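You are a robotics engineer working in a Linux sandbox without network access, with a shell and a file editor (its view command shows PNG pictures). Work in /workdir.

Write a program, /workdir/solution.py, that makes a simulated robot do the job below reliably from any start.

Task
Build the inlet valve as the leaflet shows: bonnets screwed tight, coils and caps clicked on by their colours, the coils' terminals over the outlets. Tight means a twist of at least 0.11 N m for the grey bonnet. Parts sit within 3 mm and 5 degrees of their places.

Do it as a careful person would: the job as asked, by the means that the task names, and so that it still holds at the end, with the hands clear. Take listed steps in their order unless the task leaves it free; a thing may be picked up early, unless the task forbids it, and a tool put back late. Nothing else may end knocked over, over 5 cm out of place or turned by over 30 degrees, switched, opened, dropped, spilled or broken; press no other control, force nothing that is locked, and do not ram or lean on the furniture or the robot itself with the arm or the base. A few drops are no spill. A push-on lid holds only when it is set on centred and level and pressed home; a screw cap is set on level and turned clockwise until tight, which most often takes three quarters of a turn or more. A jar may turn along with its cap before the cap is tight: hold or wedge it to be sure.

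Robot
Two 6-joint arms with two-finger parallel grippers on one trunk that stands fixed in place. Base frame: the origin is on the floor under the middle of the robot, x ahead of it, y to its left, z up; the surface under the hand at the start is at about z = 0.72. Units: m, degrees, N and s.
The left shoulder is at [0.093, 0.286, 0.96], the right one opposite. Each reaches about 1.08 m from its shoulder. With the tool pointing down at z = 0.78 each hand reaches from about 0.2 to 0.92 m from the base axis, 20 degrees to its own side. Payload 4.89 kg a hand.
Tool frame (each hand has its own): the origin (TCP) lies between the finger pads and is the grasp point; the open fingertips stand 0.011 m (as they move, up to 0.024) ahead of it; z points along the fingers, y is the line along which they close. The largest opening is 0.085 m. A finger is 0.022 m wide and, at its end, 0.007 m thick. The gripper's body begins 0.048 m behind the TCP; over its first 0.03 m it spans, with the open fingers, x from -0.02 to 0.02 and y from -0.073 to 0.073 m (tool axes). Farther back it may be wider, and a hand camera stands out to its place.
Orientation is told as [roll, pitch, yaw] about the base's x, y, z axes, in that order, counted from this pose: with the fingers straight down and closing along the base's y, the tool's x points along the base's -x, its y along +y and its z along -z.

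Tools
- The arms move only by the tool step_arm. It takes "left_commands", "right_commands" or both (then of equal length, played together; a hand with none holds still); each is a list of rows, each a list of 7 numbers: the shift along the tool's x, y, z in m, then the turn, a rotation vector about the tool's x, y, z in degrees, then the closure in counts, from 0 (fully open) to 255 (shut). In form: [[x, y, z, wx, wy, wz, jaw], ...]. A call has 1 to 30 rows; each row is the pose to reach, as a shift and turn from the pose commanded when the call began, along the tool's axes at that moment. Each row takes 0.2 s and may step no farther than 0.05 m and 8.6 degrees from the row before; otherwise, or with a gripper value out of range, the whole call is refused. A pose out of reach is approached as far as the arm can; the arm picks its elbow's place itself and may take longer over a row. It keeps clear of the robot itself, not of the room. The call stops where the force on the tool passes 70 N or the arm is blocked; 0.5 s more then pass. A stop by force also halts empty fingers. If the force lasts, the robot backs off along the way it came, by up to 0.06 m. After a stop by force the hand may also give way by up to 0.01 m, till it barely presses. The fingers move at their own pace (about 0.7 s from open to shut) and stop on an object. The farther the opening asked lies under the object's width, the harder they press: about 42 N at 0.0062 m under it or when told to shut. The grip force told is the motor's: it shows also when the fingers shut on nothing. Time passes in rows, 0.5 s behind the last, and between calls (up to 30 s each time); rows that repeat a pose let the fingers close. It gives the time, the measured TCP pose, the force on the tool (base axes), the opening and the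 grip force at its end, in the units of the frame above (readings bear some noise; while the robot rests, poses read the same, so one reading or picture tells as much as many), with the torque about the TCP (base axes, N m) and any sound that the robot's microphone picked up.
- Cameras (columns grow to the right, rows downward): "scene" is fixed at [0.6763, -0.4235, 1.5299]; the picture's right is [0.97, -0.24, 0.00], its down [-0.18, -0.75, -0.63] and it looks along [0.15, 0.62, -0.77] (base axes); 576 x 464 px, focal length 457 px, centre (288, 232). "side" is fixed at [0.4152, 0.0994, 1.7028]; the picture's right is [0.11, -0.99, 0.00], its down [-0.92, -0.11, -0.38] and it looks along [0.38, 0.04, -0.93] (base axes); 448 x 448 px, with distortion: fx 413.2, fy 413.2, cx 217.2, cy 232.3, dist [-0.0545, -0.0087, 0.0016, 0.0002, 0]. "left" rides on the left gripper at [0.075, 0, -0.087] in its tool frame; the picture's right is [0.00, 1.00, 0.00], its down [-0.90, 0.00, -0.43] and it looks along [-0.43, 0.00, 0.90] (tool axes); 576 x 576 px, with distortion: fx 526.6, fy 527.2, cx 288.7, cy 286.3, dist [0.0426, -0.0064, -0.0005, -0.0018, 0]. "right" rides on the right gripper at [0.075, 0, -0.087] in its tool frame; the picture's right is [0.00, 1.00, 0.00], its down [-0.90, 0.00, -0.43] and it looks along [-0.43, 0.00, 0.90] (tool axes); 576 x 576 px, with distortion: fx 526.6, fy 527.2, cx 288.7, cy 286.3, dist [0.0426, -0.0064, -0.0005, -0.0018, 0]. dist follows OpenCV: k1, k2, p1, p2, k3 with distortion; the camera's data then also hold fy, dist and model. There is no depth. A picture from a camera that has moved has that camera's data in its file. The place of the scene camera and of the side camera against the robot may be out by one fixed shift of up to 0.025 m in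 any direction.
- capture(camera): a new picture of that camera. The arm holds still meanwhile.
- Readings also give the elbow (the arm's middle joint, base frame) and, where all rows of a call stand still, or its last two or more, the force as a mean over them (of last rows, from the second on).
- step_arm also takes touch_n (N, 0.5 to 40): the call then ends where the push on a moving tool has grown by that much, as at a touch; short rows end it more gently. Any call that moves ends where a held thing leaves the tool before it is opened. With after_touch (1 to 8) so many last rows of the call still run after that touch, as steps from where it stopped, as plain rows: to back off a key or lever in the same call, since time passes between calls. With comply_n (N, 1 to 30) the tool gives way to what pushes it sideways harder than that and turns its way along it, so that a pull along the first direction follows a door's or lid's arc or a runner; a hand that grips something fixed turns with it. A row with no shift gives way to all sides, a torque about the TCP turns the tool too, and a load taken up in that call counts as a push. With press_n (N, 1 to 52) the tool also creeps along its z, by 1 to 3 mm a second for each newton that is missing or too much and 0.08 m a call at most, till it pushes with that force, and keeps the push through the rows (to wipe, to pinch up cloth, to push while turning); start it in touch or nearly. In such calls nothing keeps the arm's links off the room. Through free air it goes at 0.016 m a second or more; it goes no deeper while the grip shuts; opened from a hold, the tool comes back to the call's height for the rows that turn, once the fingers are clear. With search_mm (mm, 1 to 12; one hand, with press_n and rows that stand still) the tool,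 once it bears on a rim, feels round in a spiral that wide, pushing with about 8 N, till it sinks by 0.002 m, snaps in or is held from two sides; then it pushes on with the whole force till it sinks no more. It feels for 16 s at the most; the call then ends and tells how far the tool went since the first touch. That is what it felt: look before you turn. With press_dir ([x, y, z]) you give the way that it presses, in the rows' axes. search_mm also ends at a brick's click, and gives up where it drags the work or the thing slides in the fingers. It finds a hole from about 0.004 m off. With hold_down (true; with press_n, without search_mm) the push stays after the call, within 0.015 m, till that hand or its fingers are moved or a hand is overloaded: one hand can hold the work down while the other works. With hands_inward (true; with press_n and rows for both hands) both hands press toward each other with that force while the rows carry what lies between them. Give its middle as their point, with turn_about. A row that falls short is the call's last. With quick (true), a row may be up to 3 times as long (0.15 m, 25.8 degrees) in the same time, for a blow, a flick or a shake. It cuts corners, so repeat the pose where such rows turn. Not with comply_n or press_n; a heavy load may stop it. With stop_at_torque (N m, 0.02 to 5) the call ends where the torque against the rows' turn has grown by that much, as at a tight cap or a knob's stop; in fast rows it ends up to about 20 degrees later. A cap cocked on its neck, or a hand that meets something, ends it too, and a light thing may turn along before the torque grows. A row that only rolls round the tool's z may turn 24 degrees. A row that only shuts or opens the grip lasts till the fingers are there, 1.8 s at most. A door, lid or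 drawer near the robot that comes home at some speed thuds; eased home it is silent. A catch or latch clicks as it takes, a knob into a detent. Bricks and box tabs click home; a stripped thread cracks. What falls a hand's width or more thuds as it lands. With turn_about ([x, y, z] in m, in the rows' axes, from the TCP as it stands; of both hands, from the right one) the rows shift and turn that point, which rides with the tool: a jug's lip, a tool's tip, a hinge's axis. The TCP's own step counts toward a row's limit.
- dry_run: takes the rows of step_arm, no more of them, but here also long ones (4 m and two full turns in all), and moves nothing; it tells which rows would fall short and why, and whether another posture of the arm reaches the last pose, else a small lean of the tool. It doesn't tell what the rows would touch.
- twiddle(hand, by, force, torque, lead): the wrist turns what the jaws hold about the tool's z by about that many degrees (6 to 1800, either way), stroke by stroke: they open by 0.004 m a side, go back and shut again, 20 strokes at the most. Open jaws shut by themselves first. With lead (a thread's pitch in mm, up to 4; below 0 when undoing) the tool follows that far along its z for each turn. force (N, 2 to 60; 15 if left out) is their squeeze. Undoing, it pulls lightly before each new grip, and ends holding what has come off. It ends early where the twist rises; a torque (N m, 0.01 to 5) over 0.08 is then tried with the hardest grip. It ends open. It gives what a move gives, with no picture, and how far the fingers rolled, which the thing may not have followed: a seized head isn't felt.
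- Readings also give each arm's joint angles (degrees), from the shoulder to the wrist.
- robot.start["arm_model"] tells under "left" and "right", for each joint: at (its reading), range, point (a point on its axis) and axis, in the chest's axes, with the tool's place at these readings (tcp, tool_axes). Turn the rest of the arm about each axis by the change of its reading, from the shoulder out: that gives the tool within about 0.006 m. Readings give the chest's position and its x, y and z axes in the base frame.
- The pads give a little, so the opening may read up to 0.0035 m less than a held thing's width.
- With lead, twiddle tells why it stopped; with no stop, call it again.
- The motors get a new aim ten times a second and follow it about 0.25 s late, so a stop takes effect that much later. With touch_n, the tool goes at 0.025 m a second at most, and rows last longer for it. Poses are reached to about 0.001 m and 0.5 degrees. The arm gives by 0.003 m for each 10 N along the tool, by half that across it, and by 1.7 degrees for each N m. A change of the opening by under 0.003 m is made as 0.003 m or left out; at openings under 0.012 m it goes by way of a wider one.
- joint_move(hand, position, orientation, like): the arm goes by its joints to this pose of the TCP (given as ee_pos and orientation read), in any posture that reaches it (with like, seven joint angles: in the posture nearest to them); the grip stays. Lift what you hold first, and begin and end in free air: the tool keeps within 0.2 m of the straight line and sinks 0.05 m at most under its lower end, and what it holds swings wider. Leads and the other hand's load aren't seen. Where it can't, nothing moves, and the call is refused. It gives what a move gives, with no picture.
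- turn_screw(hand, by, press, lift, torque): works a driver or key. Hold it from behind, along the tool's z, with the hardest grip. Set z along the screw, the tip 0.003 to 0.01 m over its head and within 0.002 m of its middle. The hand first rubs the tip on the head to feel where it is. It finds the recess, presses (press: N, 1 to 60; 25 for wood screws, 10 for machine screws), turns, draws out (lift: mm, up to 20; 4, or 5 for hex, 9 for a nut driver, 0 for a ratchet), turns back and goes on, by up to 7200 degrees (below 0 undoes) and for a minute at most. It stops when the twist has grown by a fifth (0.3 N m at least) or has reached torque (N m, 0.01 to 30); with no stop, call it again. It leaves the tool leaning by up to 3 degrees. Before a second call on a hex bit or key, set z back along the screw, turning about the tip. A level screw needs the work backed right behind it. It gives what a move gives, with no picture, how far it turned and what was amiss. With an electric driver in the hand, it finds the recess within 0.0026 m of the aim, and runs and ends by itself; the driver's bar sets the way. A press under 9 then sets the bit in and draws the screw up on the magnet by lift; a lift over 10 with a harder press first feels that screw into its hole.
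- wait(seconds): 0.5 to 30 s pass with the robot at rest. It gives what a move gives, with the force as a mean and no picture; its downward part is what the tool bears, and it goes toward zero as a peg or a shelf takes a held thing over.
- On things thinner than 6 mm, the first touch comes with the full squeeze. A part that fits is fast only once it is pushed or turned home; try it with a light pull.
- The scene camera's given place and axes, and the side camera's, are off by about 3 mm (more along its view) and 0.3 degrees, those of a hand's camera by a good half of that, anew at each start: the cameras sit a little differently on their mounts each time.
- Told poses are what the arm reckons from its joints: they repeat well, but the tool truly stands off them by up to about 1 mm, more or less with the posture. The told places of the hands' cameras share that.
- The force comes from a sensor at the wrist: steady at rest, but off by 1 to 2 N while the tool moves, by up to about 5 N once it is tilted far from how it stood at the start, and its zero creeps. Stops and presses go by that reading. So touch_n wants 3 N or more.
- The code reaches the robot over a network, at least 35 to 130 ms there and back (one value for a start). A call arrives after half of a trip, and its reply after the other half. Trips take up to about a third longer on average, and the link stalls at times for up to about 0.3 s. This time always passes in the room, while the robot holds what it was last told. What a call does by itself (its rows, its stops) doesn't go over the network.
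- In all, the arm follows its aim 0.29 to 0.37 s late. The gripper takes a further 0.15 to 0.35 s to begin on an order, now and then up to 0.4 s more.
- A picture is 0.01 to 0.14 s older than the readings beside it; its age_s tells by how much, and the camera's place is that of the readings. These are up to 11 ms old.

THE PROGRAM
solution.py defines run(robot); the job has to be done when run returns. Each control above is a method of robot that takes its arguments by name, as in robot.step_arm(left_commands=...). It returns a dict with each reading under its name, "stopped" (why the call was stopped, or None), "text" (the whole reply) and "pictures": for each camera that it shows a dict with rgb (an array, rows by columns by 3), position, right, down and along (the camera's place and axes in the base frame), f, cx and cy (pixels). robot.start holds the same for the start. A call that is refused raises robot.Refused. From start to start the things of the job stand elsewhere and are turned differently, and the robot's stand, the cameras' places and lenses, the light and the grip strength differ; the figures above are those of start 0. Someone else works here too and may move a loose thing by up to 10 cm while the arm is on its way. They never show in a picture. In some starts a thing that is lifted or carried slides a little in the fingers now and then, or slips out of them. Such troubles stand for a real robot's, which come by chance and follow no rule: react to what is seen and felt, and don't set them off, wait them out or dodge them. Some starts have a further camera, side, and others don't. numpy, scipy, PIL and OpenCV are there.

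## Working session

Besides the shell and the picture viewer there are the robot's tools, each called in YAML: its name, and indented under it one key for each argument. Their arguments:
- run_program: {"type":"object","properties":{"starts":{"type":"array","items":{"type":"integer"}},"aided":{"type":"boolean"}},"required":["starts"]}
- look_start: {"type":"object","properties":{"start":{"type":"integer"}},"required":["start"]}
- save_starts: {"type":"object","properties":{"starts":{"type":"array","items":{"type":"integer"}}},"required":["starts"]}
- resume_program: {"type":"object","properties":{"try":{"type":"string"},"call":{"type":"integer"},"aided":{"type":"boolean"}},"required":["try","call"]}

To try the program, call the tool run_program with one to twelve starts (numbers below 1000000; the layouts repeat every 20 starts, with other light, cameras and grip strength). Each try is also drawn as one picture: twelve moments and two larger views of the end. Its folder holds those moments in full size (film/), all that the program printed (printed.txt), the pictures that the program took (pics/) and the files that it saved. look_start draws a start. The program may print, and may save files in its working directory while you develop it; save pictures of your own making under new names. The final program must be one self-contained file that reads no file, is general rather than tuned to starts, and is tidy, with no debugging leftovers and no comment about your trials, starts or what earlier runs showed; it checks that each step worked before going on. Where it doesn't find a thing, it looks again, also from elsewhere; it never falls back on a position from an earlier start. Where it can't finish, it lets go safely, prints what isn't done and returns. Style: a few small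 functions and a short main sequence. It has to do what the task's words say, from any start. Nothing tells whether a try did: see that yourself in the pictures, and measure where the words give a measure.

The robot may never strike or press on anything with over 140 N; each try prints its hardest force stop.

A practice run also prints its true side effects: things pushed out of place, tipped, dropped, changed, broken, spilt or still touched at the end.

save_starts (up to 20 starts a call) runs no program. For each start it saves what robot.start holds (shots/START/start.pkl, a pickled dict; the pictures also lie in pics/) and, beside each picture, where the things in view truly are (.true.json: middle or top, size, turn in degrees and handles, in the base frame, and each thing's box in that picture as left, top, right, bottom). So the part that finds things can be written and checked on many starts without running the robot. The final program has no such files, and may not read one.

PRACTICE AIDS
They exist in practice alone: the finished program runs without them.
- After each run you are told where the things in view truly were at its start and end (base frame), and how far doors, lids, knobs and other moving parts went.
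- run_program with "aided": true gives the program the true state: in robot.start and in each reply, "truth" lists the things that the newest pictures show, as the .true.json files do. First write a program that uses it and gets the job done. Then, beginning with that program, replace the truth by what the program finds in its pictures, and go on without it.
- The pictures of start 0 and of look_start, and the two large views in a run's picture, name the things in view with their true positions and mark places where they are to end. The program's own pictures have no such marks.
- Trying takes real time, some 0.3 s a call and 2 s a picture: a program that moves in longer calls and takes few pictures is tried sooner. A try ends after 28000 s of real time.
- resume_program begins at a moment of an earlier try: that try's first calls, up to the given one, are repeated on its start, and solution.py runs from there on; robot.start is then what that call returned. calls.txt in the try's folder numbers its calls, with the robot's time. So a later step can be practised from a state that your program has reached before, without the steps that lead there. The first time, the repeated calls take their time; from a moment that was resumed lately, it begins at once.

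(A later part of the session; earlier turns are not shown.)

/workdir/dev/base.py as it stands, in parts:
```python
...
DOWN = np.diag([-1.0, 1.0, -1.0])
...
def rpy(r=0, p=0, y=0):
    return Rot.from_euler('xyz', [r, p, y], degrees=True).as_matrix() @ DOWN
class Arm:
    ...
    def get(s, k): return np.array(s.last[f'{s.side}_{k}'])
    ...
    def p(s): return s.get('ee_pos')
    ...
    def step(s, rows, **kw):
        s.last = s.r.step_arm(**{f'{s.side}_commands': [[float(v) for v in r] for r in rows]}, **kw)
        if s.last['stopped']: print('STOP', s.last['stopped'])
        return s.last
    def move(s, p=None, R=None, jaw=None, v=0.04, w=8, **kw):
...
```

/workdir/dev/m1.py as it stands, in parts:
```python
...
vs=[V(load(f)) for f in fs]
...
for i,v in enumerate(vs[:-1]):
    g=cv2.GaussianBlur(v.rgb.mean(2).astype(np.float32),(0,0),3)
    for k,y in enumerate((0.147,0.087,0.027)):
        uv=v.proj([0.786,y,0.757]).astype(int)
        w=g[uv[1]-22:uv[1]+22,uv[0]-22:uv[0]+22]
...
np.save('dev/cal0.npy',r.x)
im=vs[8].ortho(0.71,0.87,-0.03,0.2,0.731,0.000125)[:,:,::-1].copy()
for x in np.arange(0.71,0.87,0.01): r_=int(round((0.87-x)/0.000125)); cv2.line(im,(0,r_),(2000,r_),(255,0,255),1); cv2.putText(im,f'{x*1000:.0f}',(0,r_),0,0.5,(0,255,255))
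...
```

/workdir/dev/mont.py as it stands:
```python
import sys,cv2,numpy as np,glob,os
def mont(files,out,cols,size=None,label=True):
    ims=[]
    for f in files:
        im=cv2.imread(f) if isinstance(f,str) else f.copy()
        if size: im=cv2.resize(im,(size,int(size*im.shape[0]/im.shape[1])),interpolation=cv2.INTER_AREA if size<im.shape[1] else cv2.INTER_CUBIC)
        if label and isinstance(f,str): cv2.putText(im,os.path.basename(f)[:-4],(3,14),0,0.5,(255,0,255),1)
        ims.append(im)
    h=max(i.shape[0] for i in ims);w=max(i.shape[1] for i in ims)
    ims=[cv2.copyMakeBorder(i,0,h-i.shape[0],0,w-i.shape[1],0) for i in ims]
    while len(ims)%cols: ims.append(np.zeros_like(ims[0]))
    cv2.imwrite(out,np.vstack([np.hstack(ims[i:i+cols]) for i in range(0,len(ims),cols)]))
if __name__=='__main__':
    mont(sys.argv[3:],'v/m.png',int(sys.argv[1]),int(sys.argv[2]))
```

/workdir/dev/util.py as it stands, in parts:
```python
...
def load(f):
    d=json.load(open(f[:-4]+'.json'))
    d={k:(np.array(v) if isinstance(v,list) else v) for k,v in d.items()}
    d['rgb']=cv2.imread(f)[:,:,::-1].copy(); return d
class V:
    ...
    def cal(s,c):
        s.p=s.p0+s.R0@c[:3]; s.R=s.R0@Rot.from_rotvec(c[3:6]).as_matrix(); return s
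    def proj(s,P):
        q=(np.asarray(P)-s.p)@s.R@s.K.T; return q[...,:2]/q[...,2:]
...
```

View /workdir/v/m.png

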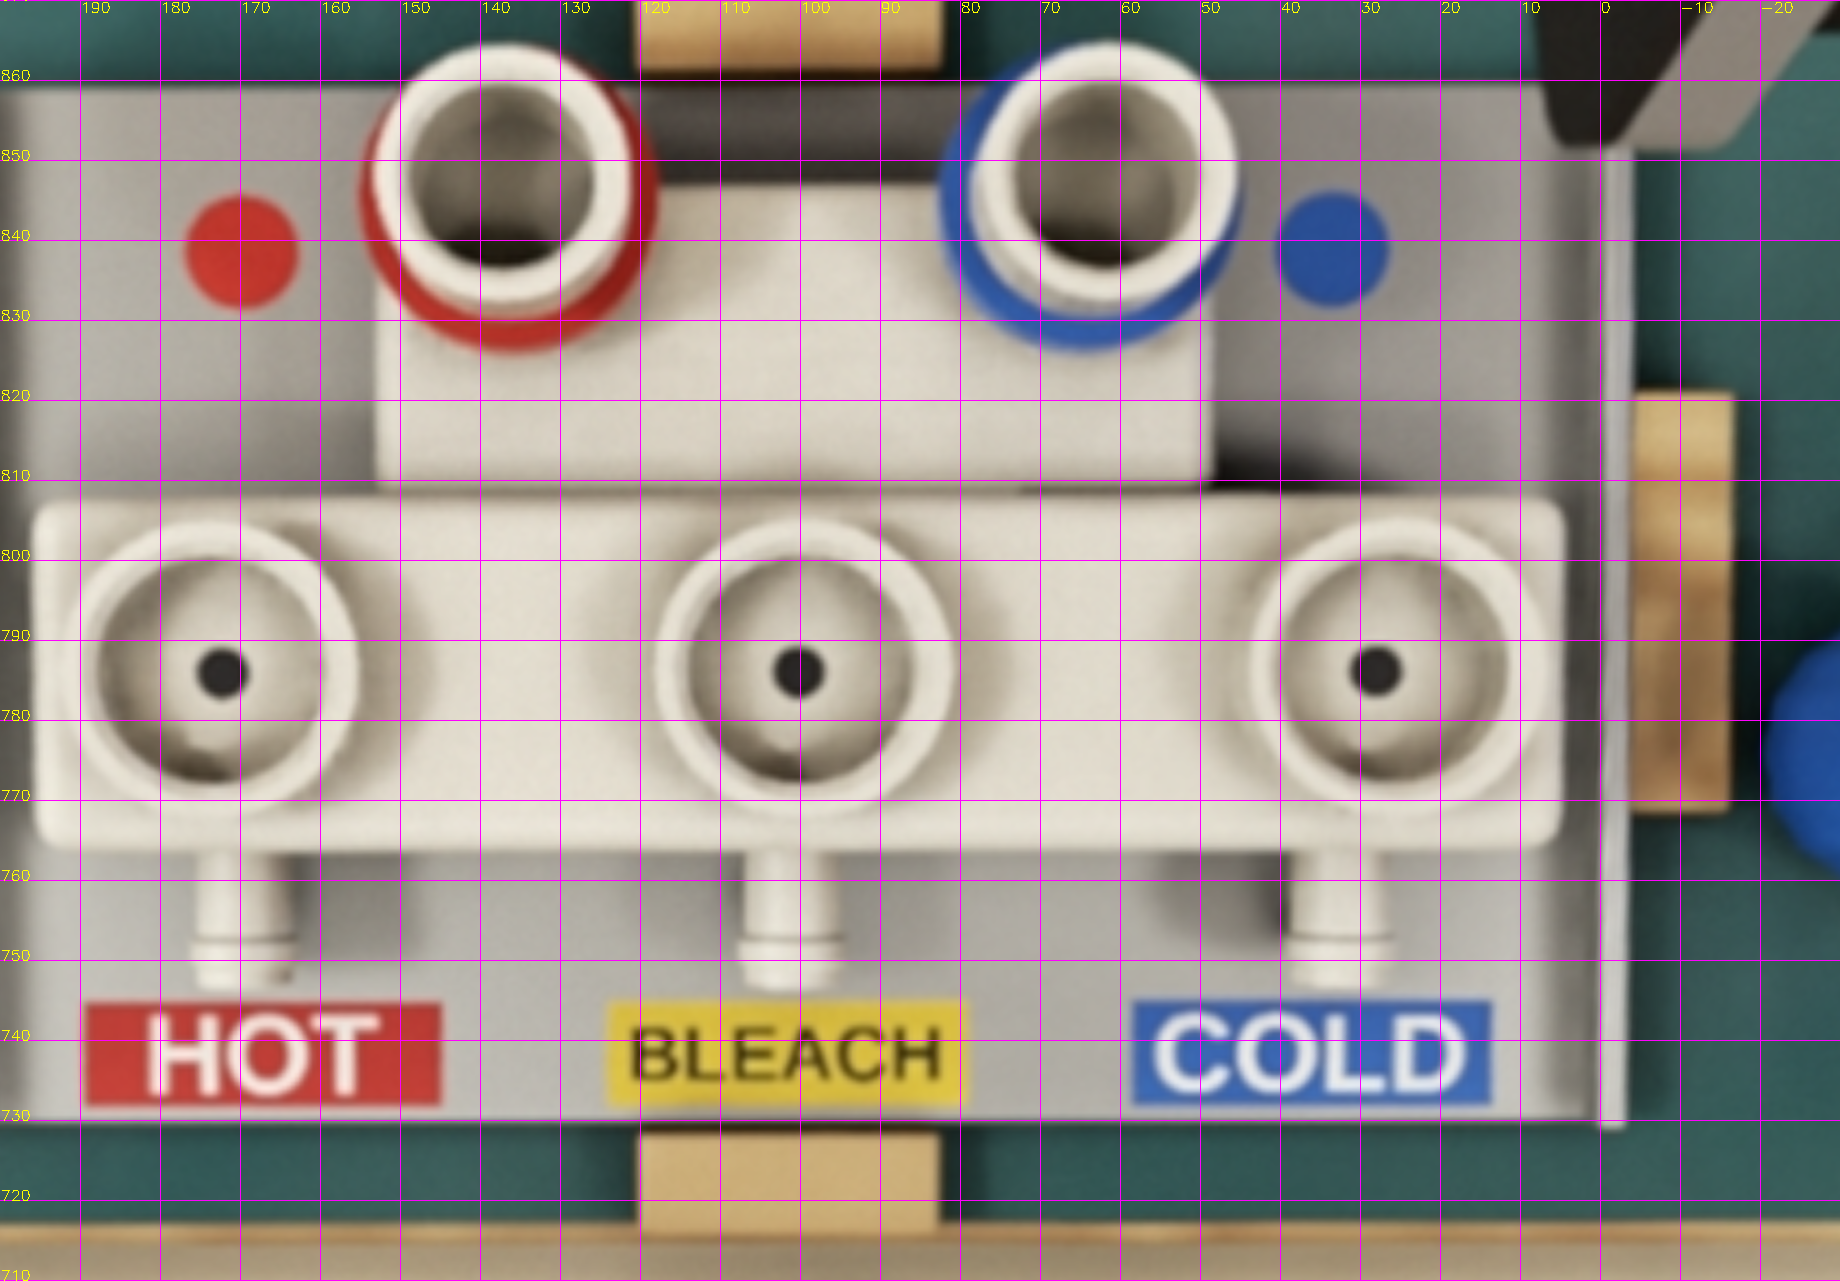

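```bash
cd /workdir; sed -i 's/(0.147,0.087,0.027)/(0.154,0.092,0.030)/; s/\[0.786,y,0.757\]/[0.783,y,0.76]/' dev/m1.py; python3 dev/m1.py
```

```text
[ 3.9013 -3.9316 -1.1449] [-1.0888 -0.4104 -0.445 ] [[0.7838 0.1572 0.7682]
 [0.7839 0.0996 0.7591]
 [0.7862 0.0357 0.7595]]
[[ 10.76  12.68   3.34   0.45 -10.26   9.13]
 [ 13.6  -15.15 -14.18  -4.69 -10.91  -1.34]
 [ -1.55  -3.32   3.51  -4.63  -0.67  -2.41]
 [  4.19  -8.71   3.69  11.73   0.93  10.15]
 [  1.35  -4.33 -12.74  -6.92 -20.77  -9.64]
 [ -2.3    4.85   3.37  -1.08  -2.77   2.69]
 [ 20.62  -9.84   5.22   5.91 -15.48   2.4 ]
 [  7.66  17.25   2.9    0.3    4.1   -5.45]]
[array([-15.4,  -9.7]), array([ -6.3, -11.1]), array([-7., -7.]), array([-14.1,   2.3]), array([-6.9, -7.2]), array([-8.5, -2.3])]
```

```bash
cd /workdir; cat >> dev/m1.py <<'E'
ims=[v.rgb[:,:,::-1].copy() for v in vs]
for i,k,uv in obs:
    cv2.circle(ims[i],tuple(uv.astype(int)),4,(255,0,255),1)
    cv2.circle(ims[i],tuple(vs[i].cal(np.zeros(6)).proj([0.783,(0.154,0.092,0.030)[k],0.76]).astype(int)),4,(0,255,0),1)
mont(ims[:8],'v/m.png',4,400)
E
python3 dev/m1.py >/dev/null
```

```text
(no output)
```

View /workdir/v/m.png

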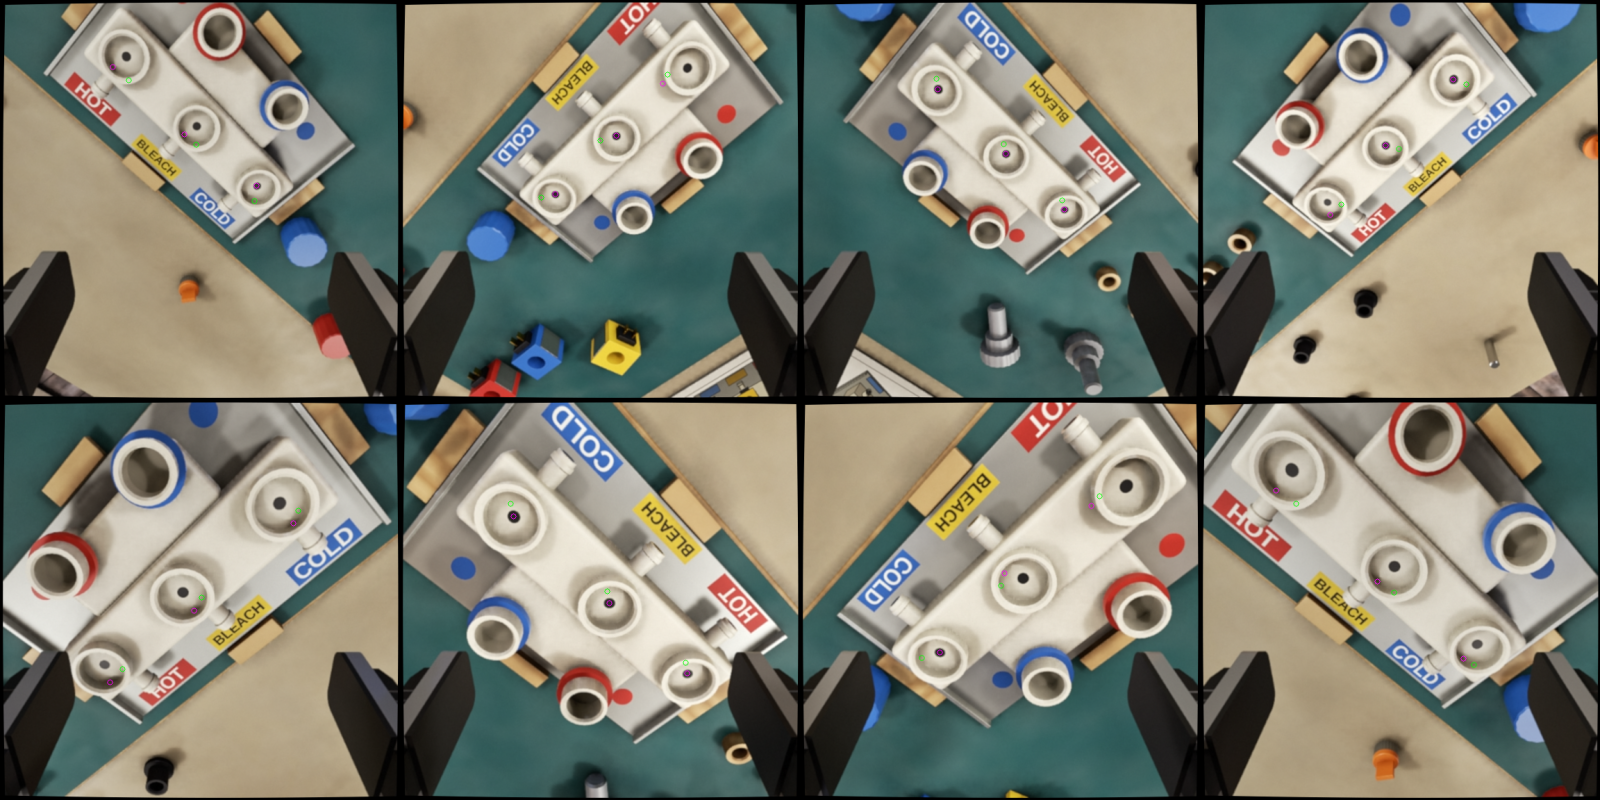

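```bash
cd /workdir; sed -i 's/(0.154,0.092,0.030)/(0.162,0.097,0.032)/g; s/\[0.783,y,0.76\]/[0.788,y,0.753]/; s/ortho(0.71,0.87,-0.03,0.2,/ortho(0.71,0.87,-0.02,0.2,/' dev/m1.py; python3 dev/m1.py
```

```text
[-0.0792  2.1957  3.1268] [ 0.2804 -0.1339 -0.0063] [[0.7882 0.1628 0.7602]
 [0.79   0.0997 0.7547]
 [0.7882 0.0365 0.7581]]
[[ -3.79   6.36  -0.29   0.8   -2.67   4.53]
 [ -2.11  -0.42  -0.37   0.18  -2.64   0.22]
 [  3.39   1.89  -0.14   0.26   2.36  -0.18]
 [ -2.99 -12.63  -0.16   0.1    1.88   4.8 ]
 [-11.33 -14.01  -0.3   -0.43   3.43   6.16]
 [  5.56   4.98   0.08  -0.     2.71   0.07]
 [ -0.48  -0.79   0.2   -0.22  -3.44   1.61]
 [ -6.94   8.36  -0.06  -0.06  17.03 -14.43]]
[array([-0.1, -2.6]), array([-0.8,  0.8]), array([-1.5, -2.3]), array([2.7, 0.3]), array([-0.1, -0.3]), array([-0.7, -0.9])]
```

```bash
cd /workdir; python3 - <<'E'
s=open('dev/m1.py').read()
s=s.replace("g=cv2.GaussianBlur(v.rgb.mean(2).astype(np.float32),(0,0),3)","g=v.rgb.mean(2).astype(np.float32); g=cv2.GaussianBlur(g,(0,0),4)-cv2.GaussianBlur(g,(0,0),8)")
s=s.replace("(0.162,0.097,0.032)","(0.166,0.0997,0.034)").replace("[0.788,y,0.753]","[0.79,y,0.754]").replace('22','10')
open('dev/m1.py','w').write(s)
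E
python3 dev/m1.py
```

```text
[-0.0299  1.6185  0.8287] [-0.0161 -0.1571 -0.0668] [[0.7901 0.164  0.7556]
 [0.79   0.0998 0.7556]
 [0.7899 0.0356 0.7557]]
[[-0.03  0.21 -0.12  0.42 -0.09  0.4 ]
 [-0.02 -0.22 -0.11 -0.17 -0.25 -0.05]
 [ 0.19  0.01  0.09 -0.05  0.14 -0.18]
 [-0.28 -0.13  0.   -0.23  0.07 -0.29]
 [-0.28 -0.02 -0.21 -0.29 -0.24 -0.47]
 [-0.22 -0.03  0.16  0.11  0.39  0.34]
 [ 0.04 -0.1   0.28 -0.    0.29 -0.06]
 [ 0.1   0.22  0.02  0.17 -0.11  0.41]]
[array([-0. , -0.1]), array([-0.3, -0.3]), array([-0.4, -0.4]), array([ 0. , -0.5]), array([ 0. , -0.5]), array([ 0.1, -0.4])]
```

```bash
cd /workdir; cat > dev/meas.py <<'E'
from util import *
from scipy.optimize import least_squares
def circ(cx,cy,z,r,n=48):
    a=np.arange(n)*2*np.pi/n
    return np.c_[cx+r*np.cos(a),cy+r*np.sin(a),z+0*a]/1e3,np.c_[-np.sin(a),np.cos(a),0*a]
def seg(a,b,n=16):
    a,b=np.array(a,float),np.array(b,float); t=np.linspace(.1,.9,n)[:,None]
    return (a+t*(b-a))/1e3,np.tile((b-a)/np.linalg.norm(b-a),(n,1))
def rect(cx,cy,z,hx,hy):
    c=[(cx+i*hx,cy+j*hy,z) for i,j in ((1,1),(1,-1),(-1,-1),(-1,1))]
    return cat([seg(c[i-1],c[i]) for i in range(4)])
def cat(l): return np.vstack([a for a,b in l]),np.vstack([b for a,b in l])
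def find(v,P,T,rng):
    uv=v.proj(P); t=v.proj(P+T*1e-4)-uv; n=t[:,::-1]*[1,-1]; n/=np.linalg.norm(n,axis=1,keepdims=True)
    s=np.arange(-rng-1,rng+1.01,0.25)
    if not hasattr(v,'f'): v.f=cv2.GaussianBlur(v.rgb.astype(np.float32),(0,0),0.7)
    pr=cv2.remap(v.f,(uv[:,None]+n[:,None]*s[:,None]).astype(np.float32),None,cv2.INTER_CUBIC)
    g=np.linalg.norm(pr[:,8:]-pr[:,:-8],axis=2); s=s[4:-4]; k=g.argmax(1)
    ok=(k>0)&(k<len(s)-1)&(g.max(1)>8)&(uv.min(1)>15)&(uv.max(1)<560)
    return uv+n*s[k][:,None],n,ok*np.minimum(1,g.max(1)/40)
def fit(vs,fn,x,ranges=(4,3,2,2,1.5)):
    x=np.array(x,float)
    for rng in ranges:
        ob=[find(v,*fn(x,v),rng) for v in vs]
        r=least_squares(lambda x:np.concatenate([((v.proj(fn(x,v)[0])-q)*n).sum(1)*w for v,(q,n,w) in zip(vs,ob)]),x,loss='cauchy',f_scale=0.5); x=r.x
    return x,np.median(abs(r.fun[r.fun!=0])),np.mean(r.fun!=0)
def draw(v,P,sc=2,im=None,col=(255,0,255)):
    if im is None: im=cv2.resize(v.rgb[:,:,::-1],None,fx=sc,fy=sc,interpolation=cv2.INTER_CUBIC)
    for u in v.proj(P): cv2.circle(im,tuple(np.round((u+.5)*sc-.5).astype(int)),1,col,-1)
    return im
E
cat > dev/m2.py <<'E'
from meas import *
fs=sorted(glob.glob('runs/003_start0/pics/*.png'))[4:12]+[f'runs/002_start0/pics/0{i}_left.png' for i in (21,23,25)]
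c=np.load('dev/cal0.npy')
vs=[V(load(f)).cal(c) for f in fs]
allp=[]
for name,f,x in [('dot',circ,[790,100,755.6,3]),('seat in',circ,[790,100,762,12.5]),('seat out',circ,[790,100,762,16]),
   ('inlet in',circ,[842,132,772,9.8]),('inlet out',circ,[842,132,772,13.5]),('inlet in',circ,[842,68,772,9.8]),('inlet out',circ,[842,68,772,13.5]),('ring',circ,[842,132,760,16]),
   ('rdot',circ,[842,166,731,7]),('bdot',circ,[842,34,731,7]),('hot',rect,[744.5,164,731,6.3,22]),('bleach',rect,[744.5,100,731,6.3,22]),('cold',rect,[744.5,36,731,6.3,22]),
   ('block',rect,[790,100,755.5,19,85]),('block2',rect,[826,100,749,17,47]),('stop',rect,[729,100,735,6,18]),('stop',rect,[799,208,735,25,6]),('bush',circ,[814,258,740,9.5]),('bush',circ,[814,258,740,5.5])]:
    x,e,fr=fit(vs,lambda x,v:f(*x),x,(6,5,4,3,2,2,1.5)); print(name,x.round(2),round(e,2),round(fr,2)); allp.append(f(*x)[0])
P=np.vstack(allp)
mont([draw(vs[i],P)[:800] for i in (2,10)],'v/m.png',2,1000)
E
python3 dev/m2.py
```

```text
dot [790.05  99.77 755.73   2.83] 0.25 1.0
seat in [790.05  99.79 762.07  12.47] 0.25 0.96
seat out [790.07  99.77 763.62  16.09] 0.24 0.94
inlet in [842.23 131.85 766.5    9.89] 0.25 0.98
inlet out [842.29 131.81 767.79  13.47] 0.25 0.88
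inlet in [844.03  67.08 767.56  11.9 ] 0.5 0.6
inlet out [842.14  67.59 767.81  13.47] 0.25 0.93
ring [842.21 131.81 758.03  13.58] 0.3 0.62
rdot [842.3  165.96 730.67   6.87] 0.24 0.69
bdot [842.18  33.47 730.45   6.93] 0.24 0.84
hot [743.47 164.18 730.39   7.4   21.98] 0.25 0.88
bleach [743.51  99.83 730.68   7.37  22.03] 0.26 0.91
cold [745.17  35.62 730.7    5.61  21.94] 0.25 0.86
block [789.78  99.74 752.72  19.62  86.26] 0.27 0.84
block2 [828.66  99.83 746.74  17.53  48.05] 0.28 0.65
stop [729.12  99.93 734.57   5.89  18.17] 0.25 1.0
stop [799.21 206.64 735.11  25.03   6.18] 0.24 0.64
bush [814.18 258.01 738.93  10.19] 0.25 0.28
bush [814.25 258.06 738.     5.48] 0.24 0.33
```

View /workdir/v/m.png

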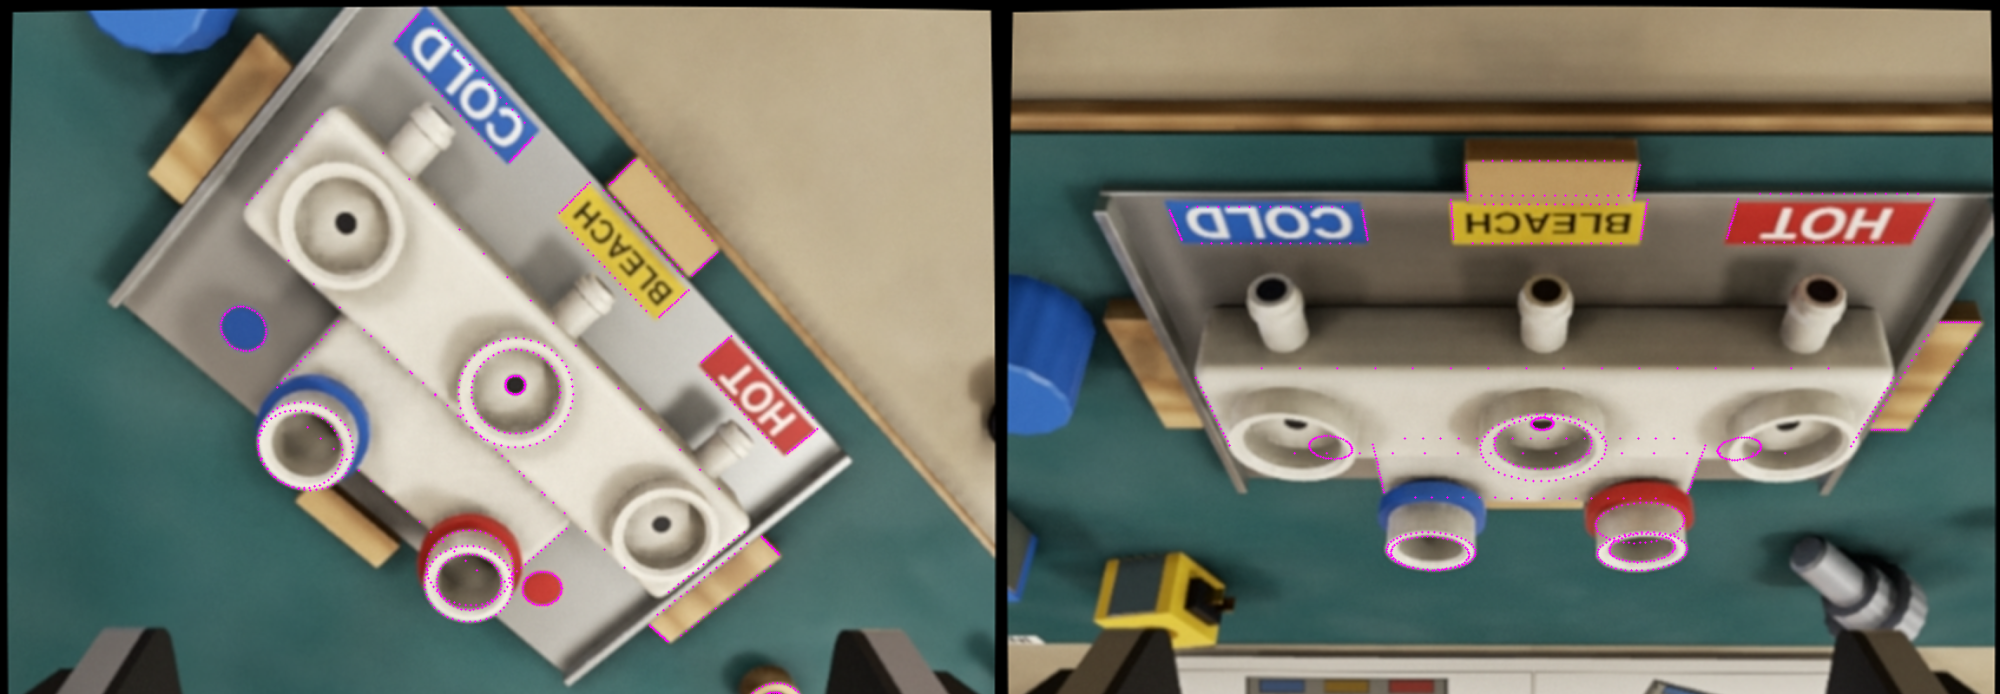

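```bash
cd /workdir; cat dev/base.py > solution.py; cat >> solution.py <<'E'
STD=('t','text','truth','pictures','chest position','chest axes')
def show(A,tag):
    o=A.last
    ex={k:v for k,v in o.items() if k not in STD and not k.startswith(('left_','right_')) and 'allow' not in k and v}
    print(tag,o['t'],(A.p*1e3).round(1),A.get('orientation'),'F',A.get('wrist_force'),'M',A.get('moment'),'w',A.get('grip_width'),A.get('gripper_force'),ex)
def J(w): return int(round(255-w/0.085*255))
def pick(A,x,y,ztip,w,yaw=0):
    A.move([x,y,0.86],rpy(0,0,yaw),jaw=J(w+0.016))
    A.move([x,y,ztip+0.024],rpy(0,0,yaw),v=0.02)
    A.move(jaw=255); show(A,'grip')
    A.move([x,y,0.88])
def put(A,x,y,ztip,w,f,up=0.012,yaw=0):
    A.move([x,y,0.88],rpy(0,0,yaw)); A.move([x,y,ztip+0.024+up],rpy(0,0,yaw),v=0.02); show(A,'hover')
    A.r.capture(camera=A.side)
    A.move([x,y,ztip+0.024+up],rpy(0,0,yaw)); show(A,'hover2')
    A.move([x,y,ztip+0.024-0.003],rpy(0,0,yaw),v=0.003,touch_n=5); show(A,'down')
    A.step([[0,0,0,0,0,0,255]]*5,press_n=f,search_mm=3); show(A,'search')
def leave(A,w):
    A.move(jaw=J(w+0.012)); show(A,'open'); A.move(A.p+[0,0,0.06]); o=A.r.capture(camera=A.side)
    print([(t['name'],t['centre'],t['yaw'],t['tilt'],t['foot_top_z']) for t in o['truth'] if np.linalg.norm(np.array(t['centre'])[:2]-A.p[:2])<0.02])
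def run(robot):
    np.set_printoptions(suppress=True)
    L, R = Arm(robot, 'left'), Arm(robot, 'right')
    R.move([0.55,-0.25,0.95])
    p0=R.p; tot=np.zeros(3)
    for d in [(0,0,0),(0,0,.02),(0,0,.02),(0,0,.002),(.0005,0,0),(.0005,0,0),(-.0005,0,0),(0,.0003,0),(0,-.001,0),(0,0,.01),(0,0,.01),(.03,0,0),(-.03,0,0),(0,0,-.04)]:
        R.step([[*d,0,0,0,0]]); tot+=DOWN@d; print(d,((R.p-p0-tot)*1e3).round(1),R.get('orientation'))
    pick(L,0.687,0.236,0.730,0.017); put(L,0.790,0.164,0.7555+0.010,0.017,12); leave(L,0.017)
    pick(L,0.554,0.187,0.738,0.010); put(L,0.790,0.164,0.7595+0.018,0.010,12,0.02); leave(L,0.01)
    pick(L,0.888,0.312,0.728+0.027,0.016); put(L,0.790,0.164,0.7555+0.027,0.016,10,0.04)
    robot.capture(camera='left')
    L.last=robot.twiddle(hand='left',by=900,force=30,torque=0.15,lead=1.5); show(L,'twiddle'); print(L.last['text'][-400:])
    L.jaw=J(0.028); leave(L,0.016)
    L.move([0.6,0.4,0.9]); R.last=L.last
    pick(R,0.669,-0.010,0.735,0.004,-34); put(R,0.842,0.068,0.7555+0.015,0.004,20,0.018); leave(R,0.004)
    pick(R,0.781,-0.037,0.738,0.033,90); put(R,0.842,0.068,0.758+0.010,0.033,40,0.032); leave(R,0.033)
    pick(R,0.896,-0.182,0.735,0.038); put(R,0.790,0.164,0.7775+0.007,0.038,40,0.036); leave(R,0.038)
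E
```

```text
(no output)
```

run_program:
  starts: [0]
  aided: true

```text
start 0: the program ran to its end; ended at 267 s after 96 calls; force stops 0; side effects: none; picture: runs/004_start0/film.png
truly, at the start (base frame, m): black diaphragm middle [0.687, 0.236, 0.729], turned -155.0 degrees; steel plunger middle [0.554, 0.187, 0.735], turned 11.0 degrees; black diaphragm middle [0.69, 0.328, 0.729], turned 68.0 degrees; steel plunger middle [0.766, 0.419, 0.743], turned 2.0 degrees; black diaphragm middle [0.591, 0.361, 0.729], turned 114.0 degrees; steel plunger middle [0.746, 0.322, 0.743], turned 75.0 degrees; orange inlet strainer middle [0.739, -0.192, 0.741], turned 63.0 degrees; orange inlet strainer middle [0.669, -0.01, 0.733], turned 146.0 degrees; grey bonnet middle [0.925, 0.225, 0.742], turned -40.0 degrees; red coil middle [0.891, -0.182, 0.741], turned -90.0 degrees; grey bonnet middle [0.888, 0.312, 0.754], turned -90.0 degrees; yellow coil middle [0.946, -0.046, 0.741], turned -166.0 degrees; grey bonnet middle [0.838, 0.515, 0.734], turned -140.0 degrees; blue coil middle [0.891, -0.112, 0.741], turned -90.0 degrees; red inlet cap middle [0.735, -0.144, 0.742], turned 70.0 degrees; blue inlet cap middle [0.781, -0.037, 0.742], turned -80.0 degrees
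truly, at the end (base frame, m): black diaphragm middle [0.79, 0.163, 0.765], turned -135.0 degrees; steel plunger middle [0.791, 0.163, 0.78], turned 15.0 degrees; black diaphragm middle [0.69, 0.328, 0.729], turned 68.0 degrees; steel plunger middle [0.766, 0.419, 0.743], turned 2.0 degrees; black diaphragm middle [0.591, 0.361, 0.729], turned 114.0 degrees; steel plunger middle [0.746, 0.322, 0.743], turned 75.0 degrees; orange inlet strainer middle [0.739, -0.192, 0.741], turned 63.0 degrees; orange inlet strainer middle [0.842, 0.067, 0.767], turned -180.0 degrees; grey bonnet middle [0.925, 0.225, 0.742], turned -40.0 degrees; red coil middle [0.787, 0.129, 0.778], turned -92.0 degrees; grey bonnet middle [0.79, 0.163, 0.783], turned 86.0 degrees; yellow coil middle [0.946, -0.046, 0.741], turned -166.0 degrees; grey bonnet middle [0.838, 0.515, 0.734], turned -140.0 degrees; blue coil middle [0.891, -0.112, 0.741], turned -90.0 degrees; red inlet cap middle [0.735, -0.144, 0.742], turned 70.0 degrees; blue inlet cap middle [0.842, 0.067, 0.772], turned -170.0 degrees
ne
search 237.2 [842.4  66.8 791.4] [ 1.  -0.4 -0.1] F [0.5 0.6 3.4] M [-0.13  0.02  0.05] w 0.0332 41.4 {'stopped': 'stopped in row 5 (right hand): it sank and bears again, or is held from two sides; the commanded pose is now the measured one', 'right hand out of reach, approached as far as the arm can': 'row 5 (row 5: joint 3 at its end (1 is at the shoulder); short by 0.0 m and 0.0 degrees)', 'the right tool went since the first touch': [-0.0001, -0.0007, -0.0017], 'heard': 'snap', 'stopped in row 5 (right hand)': 'it sank and bears again, or is held from two sides; the commanded pose is now the measured one'}
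open 238.6 [843.3  66.4 790.8] [ 0.9 -0.4 -0.1] F [-0.5 -0.1  0. ] M [ 0.   -0.07  0.03] w 0.0452 0.1 {}
[('orange inlet strainer', [0.842, 0.067, 0.767], -180.0, 0, [0.754, 0.781]), ('blue inlet cap', [0.842, 0.067, 0.772], -170.0, 0, [0.758, 0.785])]
grip 245.7 [ 896.3 -182.2  759.2] [-0.2  0.1  0. ] F [0.9 0.2 0.3] M [-0.08  0.11  0.02] w 0.0376 41.5 {}
hover 251.0 [800.8 118.4 871. ] [ 0.5 -0.6  0. ] F [ 0.4 -1.  -0.4] M [ 0.15  0.06 -0.01] w 0.0376 41.5 {'right hand out of reach, approached as far as the arm can': 'row 2 (row 2: joint 3 at its end (1 is at the shoulder); short by 0.018 m and 0.0 degrees)'}
hover2 252.1 [797.5 124.9 865.5] [ 0.5 -0.7  0. ] F [ 0.8 -0.1  0. ] M [0.01 0.13 0.03] w 0.0376 42.1 {'right hand out of reach, approached as far as the arm can': 'row 1 (row 1: joint 3 at its end (1 is at the shoulder); short by 0.018 m and 1.0 degrees)'}
down 254.8 [792.4 137.8 843.4] [ 0.5 -0.7  0. ] F [-0.1  0.1  0. ] M [-0.03 -0.01  0.03] w 0.0376 42.2 {'right hand out of reach, approached as far as the arm can': 'row 10 (row 10: joint 3 at its end (1 is at the shoulder); short by 0.004 m and 0.0 degrees)'}
STOP stopped in row 5 (right hand): it sank and bears again, or is held from two sides; the commanded pose is now the measured one
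search 263.7 [793.2 131.1 827.9] [9.9 0.3 2. ] F [ 0.  -1.1  2. ] M [0.07 0.02 0.03] w 0.0376 41.7 {'stopped': 'stopped in row 5 (right hand): it sank and bears again, or is held from two sides; the commanded pose is now the measured one', 'the right tool went since the first touch': [-0.0002, -0.006, -0.011], 'stopped in row 5 (right hand)': 'it sank and bears again, or is held from two sides; the commanded pose is now the measured one'}
open 265.3 [793.2 131.  826.9] [9.8 0.2 2. ] F [-0.1  0.1  0.6] M [-0.01 -0.02  0.02] w 0.0504 0.0 {}
[('red coil', [0.787, 0.129, 0.778], -92.0, 44, [0.755, 0.801])]
```

```bash
cd /workdir; cat runs/004_start0/printed.txt | grep -v ^STOP| sed 's/the force on the tool changed by as much as was asked; the commanded pose now lies on the row.s line, as far along as the tool got/TOUCH/'; python3 dev/mont.py 5 400 $(ls runs/004_start0/pics/*.png | tail -n +5)
```

```text
(0, 0, 0) [ 0.   0.  -0.1] [0. 0. 0.]
(0, 0, 0.02) [ 0.3 -0.4 -0.1] [0. 0. 0.]
(0, 0, 0.02) [ 0.  -0.2 -0. ] [0. 0. 0.]
(0, 0, 0.002) [ 0.  -0.3 -0.7] [0. 0. 0.]
(0.0005, 0, 0) [ 0.5 -0.3 -0.7] [0. 0. 0.]
(0.0005, 0, 0) [-0.   0.1 -0.7] [0. 0. 0.]
(-0.0005, 0, 0) [-0.5  0.1 -0.7] [0. 0. 0.]
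(0, 0.0003, 0) [-0.5 -0.2 -0.7] [0. 0. 0.]
(0, -0.001, 0) [ 0.2 -0.3 -0.6] [0.1 0.  0. ]
(0, 0, 0.01) [ 0.1 -0.5 -0.5] [0. 0. 0.]
(0, 0, 0.01) [ 0.2 -0.4 -0. ] [0. 0. 0.]
(0.03, 0, 0) [-0.6 -0.4 -0.6] [ 0.1 -0.1 -0.1]
(-0.03, 0, 0) [ 0.1 -0.8 -0.2] [0.  0.1 0. ]
(0, 0, -0.04) [-0.3 -0.8 -0.4] [0. 0. 0.]
grip 21.4 [687.9 235.7 754.2] [-0.2 -0.2  0. ] F [-0.4  0.1  0.9] M [-0.02 -0.12 -0.02] w 0.01 41.8 {}
hover 26.1 [790.4 164.2 800.7] [0. 0. 0.] F [-0.4 -0.1  0.3] M [ 0.   -0.06  0.01] w 0.01 41.8 {}
hover2 27.2 [790.3 164.4 801.7] [0. 0. 0.] F [-1.   0.1  0.4] M [-0.03 -0.14  0.  ] w 0.01 41.8 {}
down 29.0 [790.5 163.5 793.4] [0.  0.1 0. ] F [-0.1 -0.2  0.3] M [ 0.01 -0.03 -0.02] w 0.01 41.8 {'stopped': "stopped in row 6 (left hand): TOUCH", 'stopped in row 6 (left hand)': "the force on the tool changed by as much as was asked; the commanded pose now lies on the row's line, as far along as the tool got"}
search 36.5 [792.9 162.7 789.9] [0.1 0.3 0.9] F [-0.9  0.   1.7] M [-0.04 -0.11 -0.01] w 0.01 41.2 {'stopped': 'stopped in row 5 (left hand): it sank and bears again, or is held from two sides; the commanded pose is now the measured one', 'the left tool went since the first touch': [0.0025, -0.0012, -0.0002], 'stopped in row 5 (left hand)': 'it sank and bears again, or is held from two sides; the commanded pose is now the measured one'}
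open 37.8 [792.9 162.7 789.8] [0.1 0.4 0.9] F [-0.3 -0.2  0.4] M [ 0.01 -0.07 -0.02] w 0.0288 0.1 {}
[('black diaphragm', [0.791, 0.164, 0.765], -146.0, 0, [0.756, 0.775])]
grip 44.6 [554.2 187.  762.6] [-0.1 -0.1 -0.1] F [-0.7 -0.2  1.1] M [ 0.03 -0.09 -0.01] w 0.0096 41.8 {}
hover 49.3 [790.4 165.  821.1] [-0.1 -0.1  0.4] F [-0.5  0.3  0.5] M [-0.07 -0.07  0.  ] w 0.0096 42.0 {}
hover2 50.4 [790.1 163.8 821.3] [ 0.5  0.3 -0.1] F [ 0.  -0.2  0.1] M [0.03 0.   0.01] w 0.0096 41.9 {}
down 52.6 [790.2 163.8 806.9] [-0.1 -0.1 -0.1] F [0.  0.3 2.2] M [-0.04 -0.09  0.01] w 0.0096 41.3 {'stopped': "stopped in row 8 (left hand): TOUCH", 'stopped in row 8 (left hand)': "the force on the tool changed by as much as was asked; the commanded pose now lies on the row's line, as far along as the tool got"}
search 69.9 [791.3 163.2 804.5] [0.5 0.6 0.1] F [-4.4  3.   7.9] M [ 0.01  0.02 -0.02] w 0.01 42.2 {'the left tool went since the first touch': [0.0011, -0.0008, -0.0019]}
open 72.2 [791.5 162.8 805.6] [0.5 0.6 0.1] F [-1.3  0.3  0.5] M [-0.08 -0.17  0.  ] w 0.0216 0.1 {}
[('black diaphragm', [0.791, 0.164, 0.765], -135.0, 0, [0.756, 0.775]), ('steel plunger', [0.791, 0.164, 0.78], 15.0, 0, [0.765, 0.795])]
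grip 78.4 [888.  312.7 778.7] [ 0.2 -0.1  0.1] F [-0.3 -0.2  0.5] M [ 0.02 -0.04  0.03] w 0.0164 42.0 {}
hover 82.7 [789.7 164.  846. ] [-0.3  0.   0.1] F [-0.3  0.3  0. ] M [-0.05 -0.05  0.02] w 0.0164 41.5 {}
hover2 83.8 [789.7 163.9 847. ] [ 0.2 -0.1 -0.4] F [-0.4  0.5  0.4] M [-0.06 -0.05  0.01] w 0.0164 42.0 {}
down 87.2 [789.9 164.  812.9] [ 0.2 -0.1  0.1] F [-0.6  0.3  1.4] M [ 0.   -0.09  0.02] w 0.0164 41.4 {'stopped': "stopped in row 14 (left hand): TOUCH", 'stopped in row 14 (left hand)': "the force on the tool changed by as much as was asked; the commanded pose now lies on the row's line, as far along as the tool got"}
search 104.6 [788.9 164.4 812.8] [ 0.  -0.2 -1.4] F [ 8.  -0.3  3.8] M [-0.09 -0.21 -0.01] w 0.0164 42.0 {'the left tool went since the first touch': [-0.001, 0.0005, -0.0002]}
twiddle 170.2 [789.1 164.2 807.2] [-0.1  1.  -1. ] F [-0.6  0.   0.2] M [ 0.01 -0.08  0.  ] w 0.0252 0.0 {'fingers rolled': 900.0, 'strokes': 7}
.0]
right_wrist_force: [-0.3, -0.3, -0.3]
right_mean force: [-0.25, -0.51, -0.22]
right_moment: [0.03, -0.03, 0.02]
right_grip_width: 0.0852
right_gripper_force: 0.0
right_joint angles: [4.1, 9.3, 0.0, 113.0, 122.3, 90.0, 4.1]
right_elbow: [0.1282, -0.408, 1.3791]
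chest position: [0.0, -0.0001, 0.9601]
chest axes: [[1.0, 0.0, 0.0], [0.0, 1.0, 0.0], [0.0, 0.0, 1.0]]
fingers rolled: 900.0
strokes: 7
open 171.8 [789.1 164.1 807.2] [-0.1  1.  -1. ] F [-0.7  0.2  0.4] M [-0.03 -0.09  0.  ] w 0.0284 0.0 {}
[('black diaphragm', [0.79, 0.164, 0.765], -135.0, 0, [0.756, 0.775]), ('steel plunger', [0.79, 0.164, 0.78], 15.0, 0, [0.765, 0.795]), ('grey bonnet', [0.789, 0.164, 0.783], 89.0, 0, [0.757, 0.809])]
grip 181.3 [669.2 -10.5 759.2] [  0.2   0.1 -33.8] F [-0.1 -0.6  0.9] M [ 0.08 -0.01  0.03] w 0.004 37.5 {}
hover 186.4 [841.3  68.1 812.7] [ 0.  -0.1 -0.3] F [0.6 0.4 0.3] M [-0.04  0.1   0.03] w 0.004 38.0 {}
hover2 187.4 [842.2  67.6 812.6] [ 0.  -0.1  0.2] F [-0.1 -0.1  0.2] M [0.01 0.01 0.01] w 0.004 38.2 {}
down 189.8 [842.   68.3 793.2] [ 0.1 -0.1 -0.3] F [ 0.1 -0.3  3.6] M [0.07 0.02 0.02] w 0.004 38.1 {}
search 207.0 [843.1  67.3 793. ] [0.3 0.2 0.4] F [-3.3  3.3  8.1] M [0.09 0.25 0.03] w 0.004 37.6 {'right hand out of reach, approached as far as the arm can': 'row 5 (row 5: joint 3 at its end (1 is at the shoulder); short by 0.0 m and 0.0 degrees)', 'the right tool went since the first touch': [0.0013, -0.0006, 0.0]}
open 208.8 [843.2  67.2 793. ] [0.3 0.2 0.4] F [ 0.7 -0.4 -0.2] M [0.04 0.12 0.01] w 0.016 0.1 {}
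[('orange inlet strainer', [0.843, 0.068, 0.767], -180.0, 0, [0.754, 0.781])]
grip 217.2 [780.8 -36.4 762. ] [ 0.  -0.2 89.8] F [-0.8  0.3  0.5] M [-0.05 -0.1   0.05] w 0.0332 41.9 {}
hover 223.3 [842.1  67.  823.4] [ 0.  -0.6  0.1] F [ 0.4  0.6 -0.4] M [-0.09  0.06  0.03] w 0.0332 41.6 {}
hover2 224.3 [841.1  67.6 823.4] [ 0.  -0.6  0.1] F [ 0.2  0.  -0.4] M [0.01 0.04 0.02] w 0.0332 41.4 {}
down 227.2 [842.6  68.  800. ] [ 0.  -0.1  0.1] F [ 0.2 -0.3 -0.8] M [0.05 0.03 0.01] w 0.0332 41.8 {'stopped': "stopped in row 11 (right hand): TOUCH", 'stopped in row 11 (right hand)': "the force on the tool changed by as much as was asked; the commanded pose now lies on the row's line, as far along as the tool got"}
search 237.2 [842.4  66.8 791.4] [ 1.  -0.4 -0.1] F [0.5 0.6 3.4] M [-0.13  0.02  0.05] w 0.0332 41.4 {'stopped': 'stopped in row 5 (right hand): it sank and bears again, or is held from two sides; the commanded pose is now the measured one', 'right hand out of reach, approached as far as the arm can': 'row 5 (row 5: joint 3 at its end (1 is at the shoulder); short by 0.0 m and 0.0 degrees)', 'the right tool went since the first touch': [-0.0001, -0.0007, -0.0017], 'heard': 'snap', 'stopped in row 5 (right hand)': 'it sank and bears again, or is held from two sides; the commanded pose is now the measured one'}
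open 238.6 [843.3  66.4 790.8] [ 0.9 -0.4 -0.1] F [-0.5 -0.1  0. ] M [ 0.   -0.07  0.03] w 0.0452 0.1 {}
[('orange inlet strainer', [0.842, 0.067, 0.767], -180.0, 0, [0.754, 0.781]), ('blue inlet cap', [0.842, 0.067, 0.772], -170.0, 0, [0.758, 0.785])]
grip 245.7 [ 896.3 -182.2  759.2] [-0.2  0.1  0. ] F [0.9 0.2 0.3] M [-0.08  0.11  0.02] w 0.0376 41.5 {}
hover 251.0 [800.8 118.4 871. ] [ 0.5 -0.6  0. ] F [ 0.4 -1.  -0.4] M [ 0.15  0.06 -0.01] w 0.0376 41.5 {'right hand out of reach, approached as far as the arm can': 'row 2 (row 2: joint 3 at its end (1 is at the shoulder); short by 0.018 m and 0.0 degrees)'}
hover2 252.1 [797.5 124.9 865.5] [ 0.5 -0.7  0. ] F [ 0.8 -0.1  0. ] M [0.01 0.13 0.03] w 0.0376 42.1 {'right hand out of reach, approached as far as the arm can': 'row 1 (row 1: joint 3 at its end (1 is at the shoulder); short by 0.018 m and 1.0 degrees)'}
down 254.8 [792.4 137.8 843.4] [ 0.5 -0.7  0. ] F [-0.1  0.1  0. ] M [-0.03 -0.01  0.03] w 0.0376 42.2 {'right hand out of reach, approached as far as the arm can': 'row 10 (row 10: joint 3 at its end (1 is at the shoulder); short by 0.004 m and 0.0 degrees)'}
search 263.7 [793.2 131.1 827.9] [9.9 0.3 2. ] F [ 0.  -1.1  2. ] M [0.07 0.02 0.03] w 0.0376 41.7 {'stopped': 'stopped in row 5 (right hand): it sank and bears again, or is held from two sides; the commanded pose is now the measured one', 'the right tool went since the first touch': [-0.0002, -0.006, -0.011], 'stopped in row 5 (right hand)': 'it sank and bears again, or is held from two sides; the commanded pose is now the measured one'}
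open 265.3 [793.2 131.  826.9] [9.8 0.2 2. ] F [-0.1  0.1  0.6] M [-0.01 -0.02  0.02] w 0.0504 0.0 {}
[('red coil', [0.787, 0.129, 0.778], -92.0, 44, [0.755, 0.801])]
```

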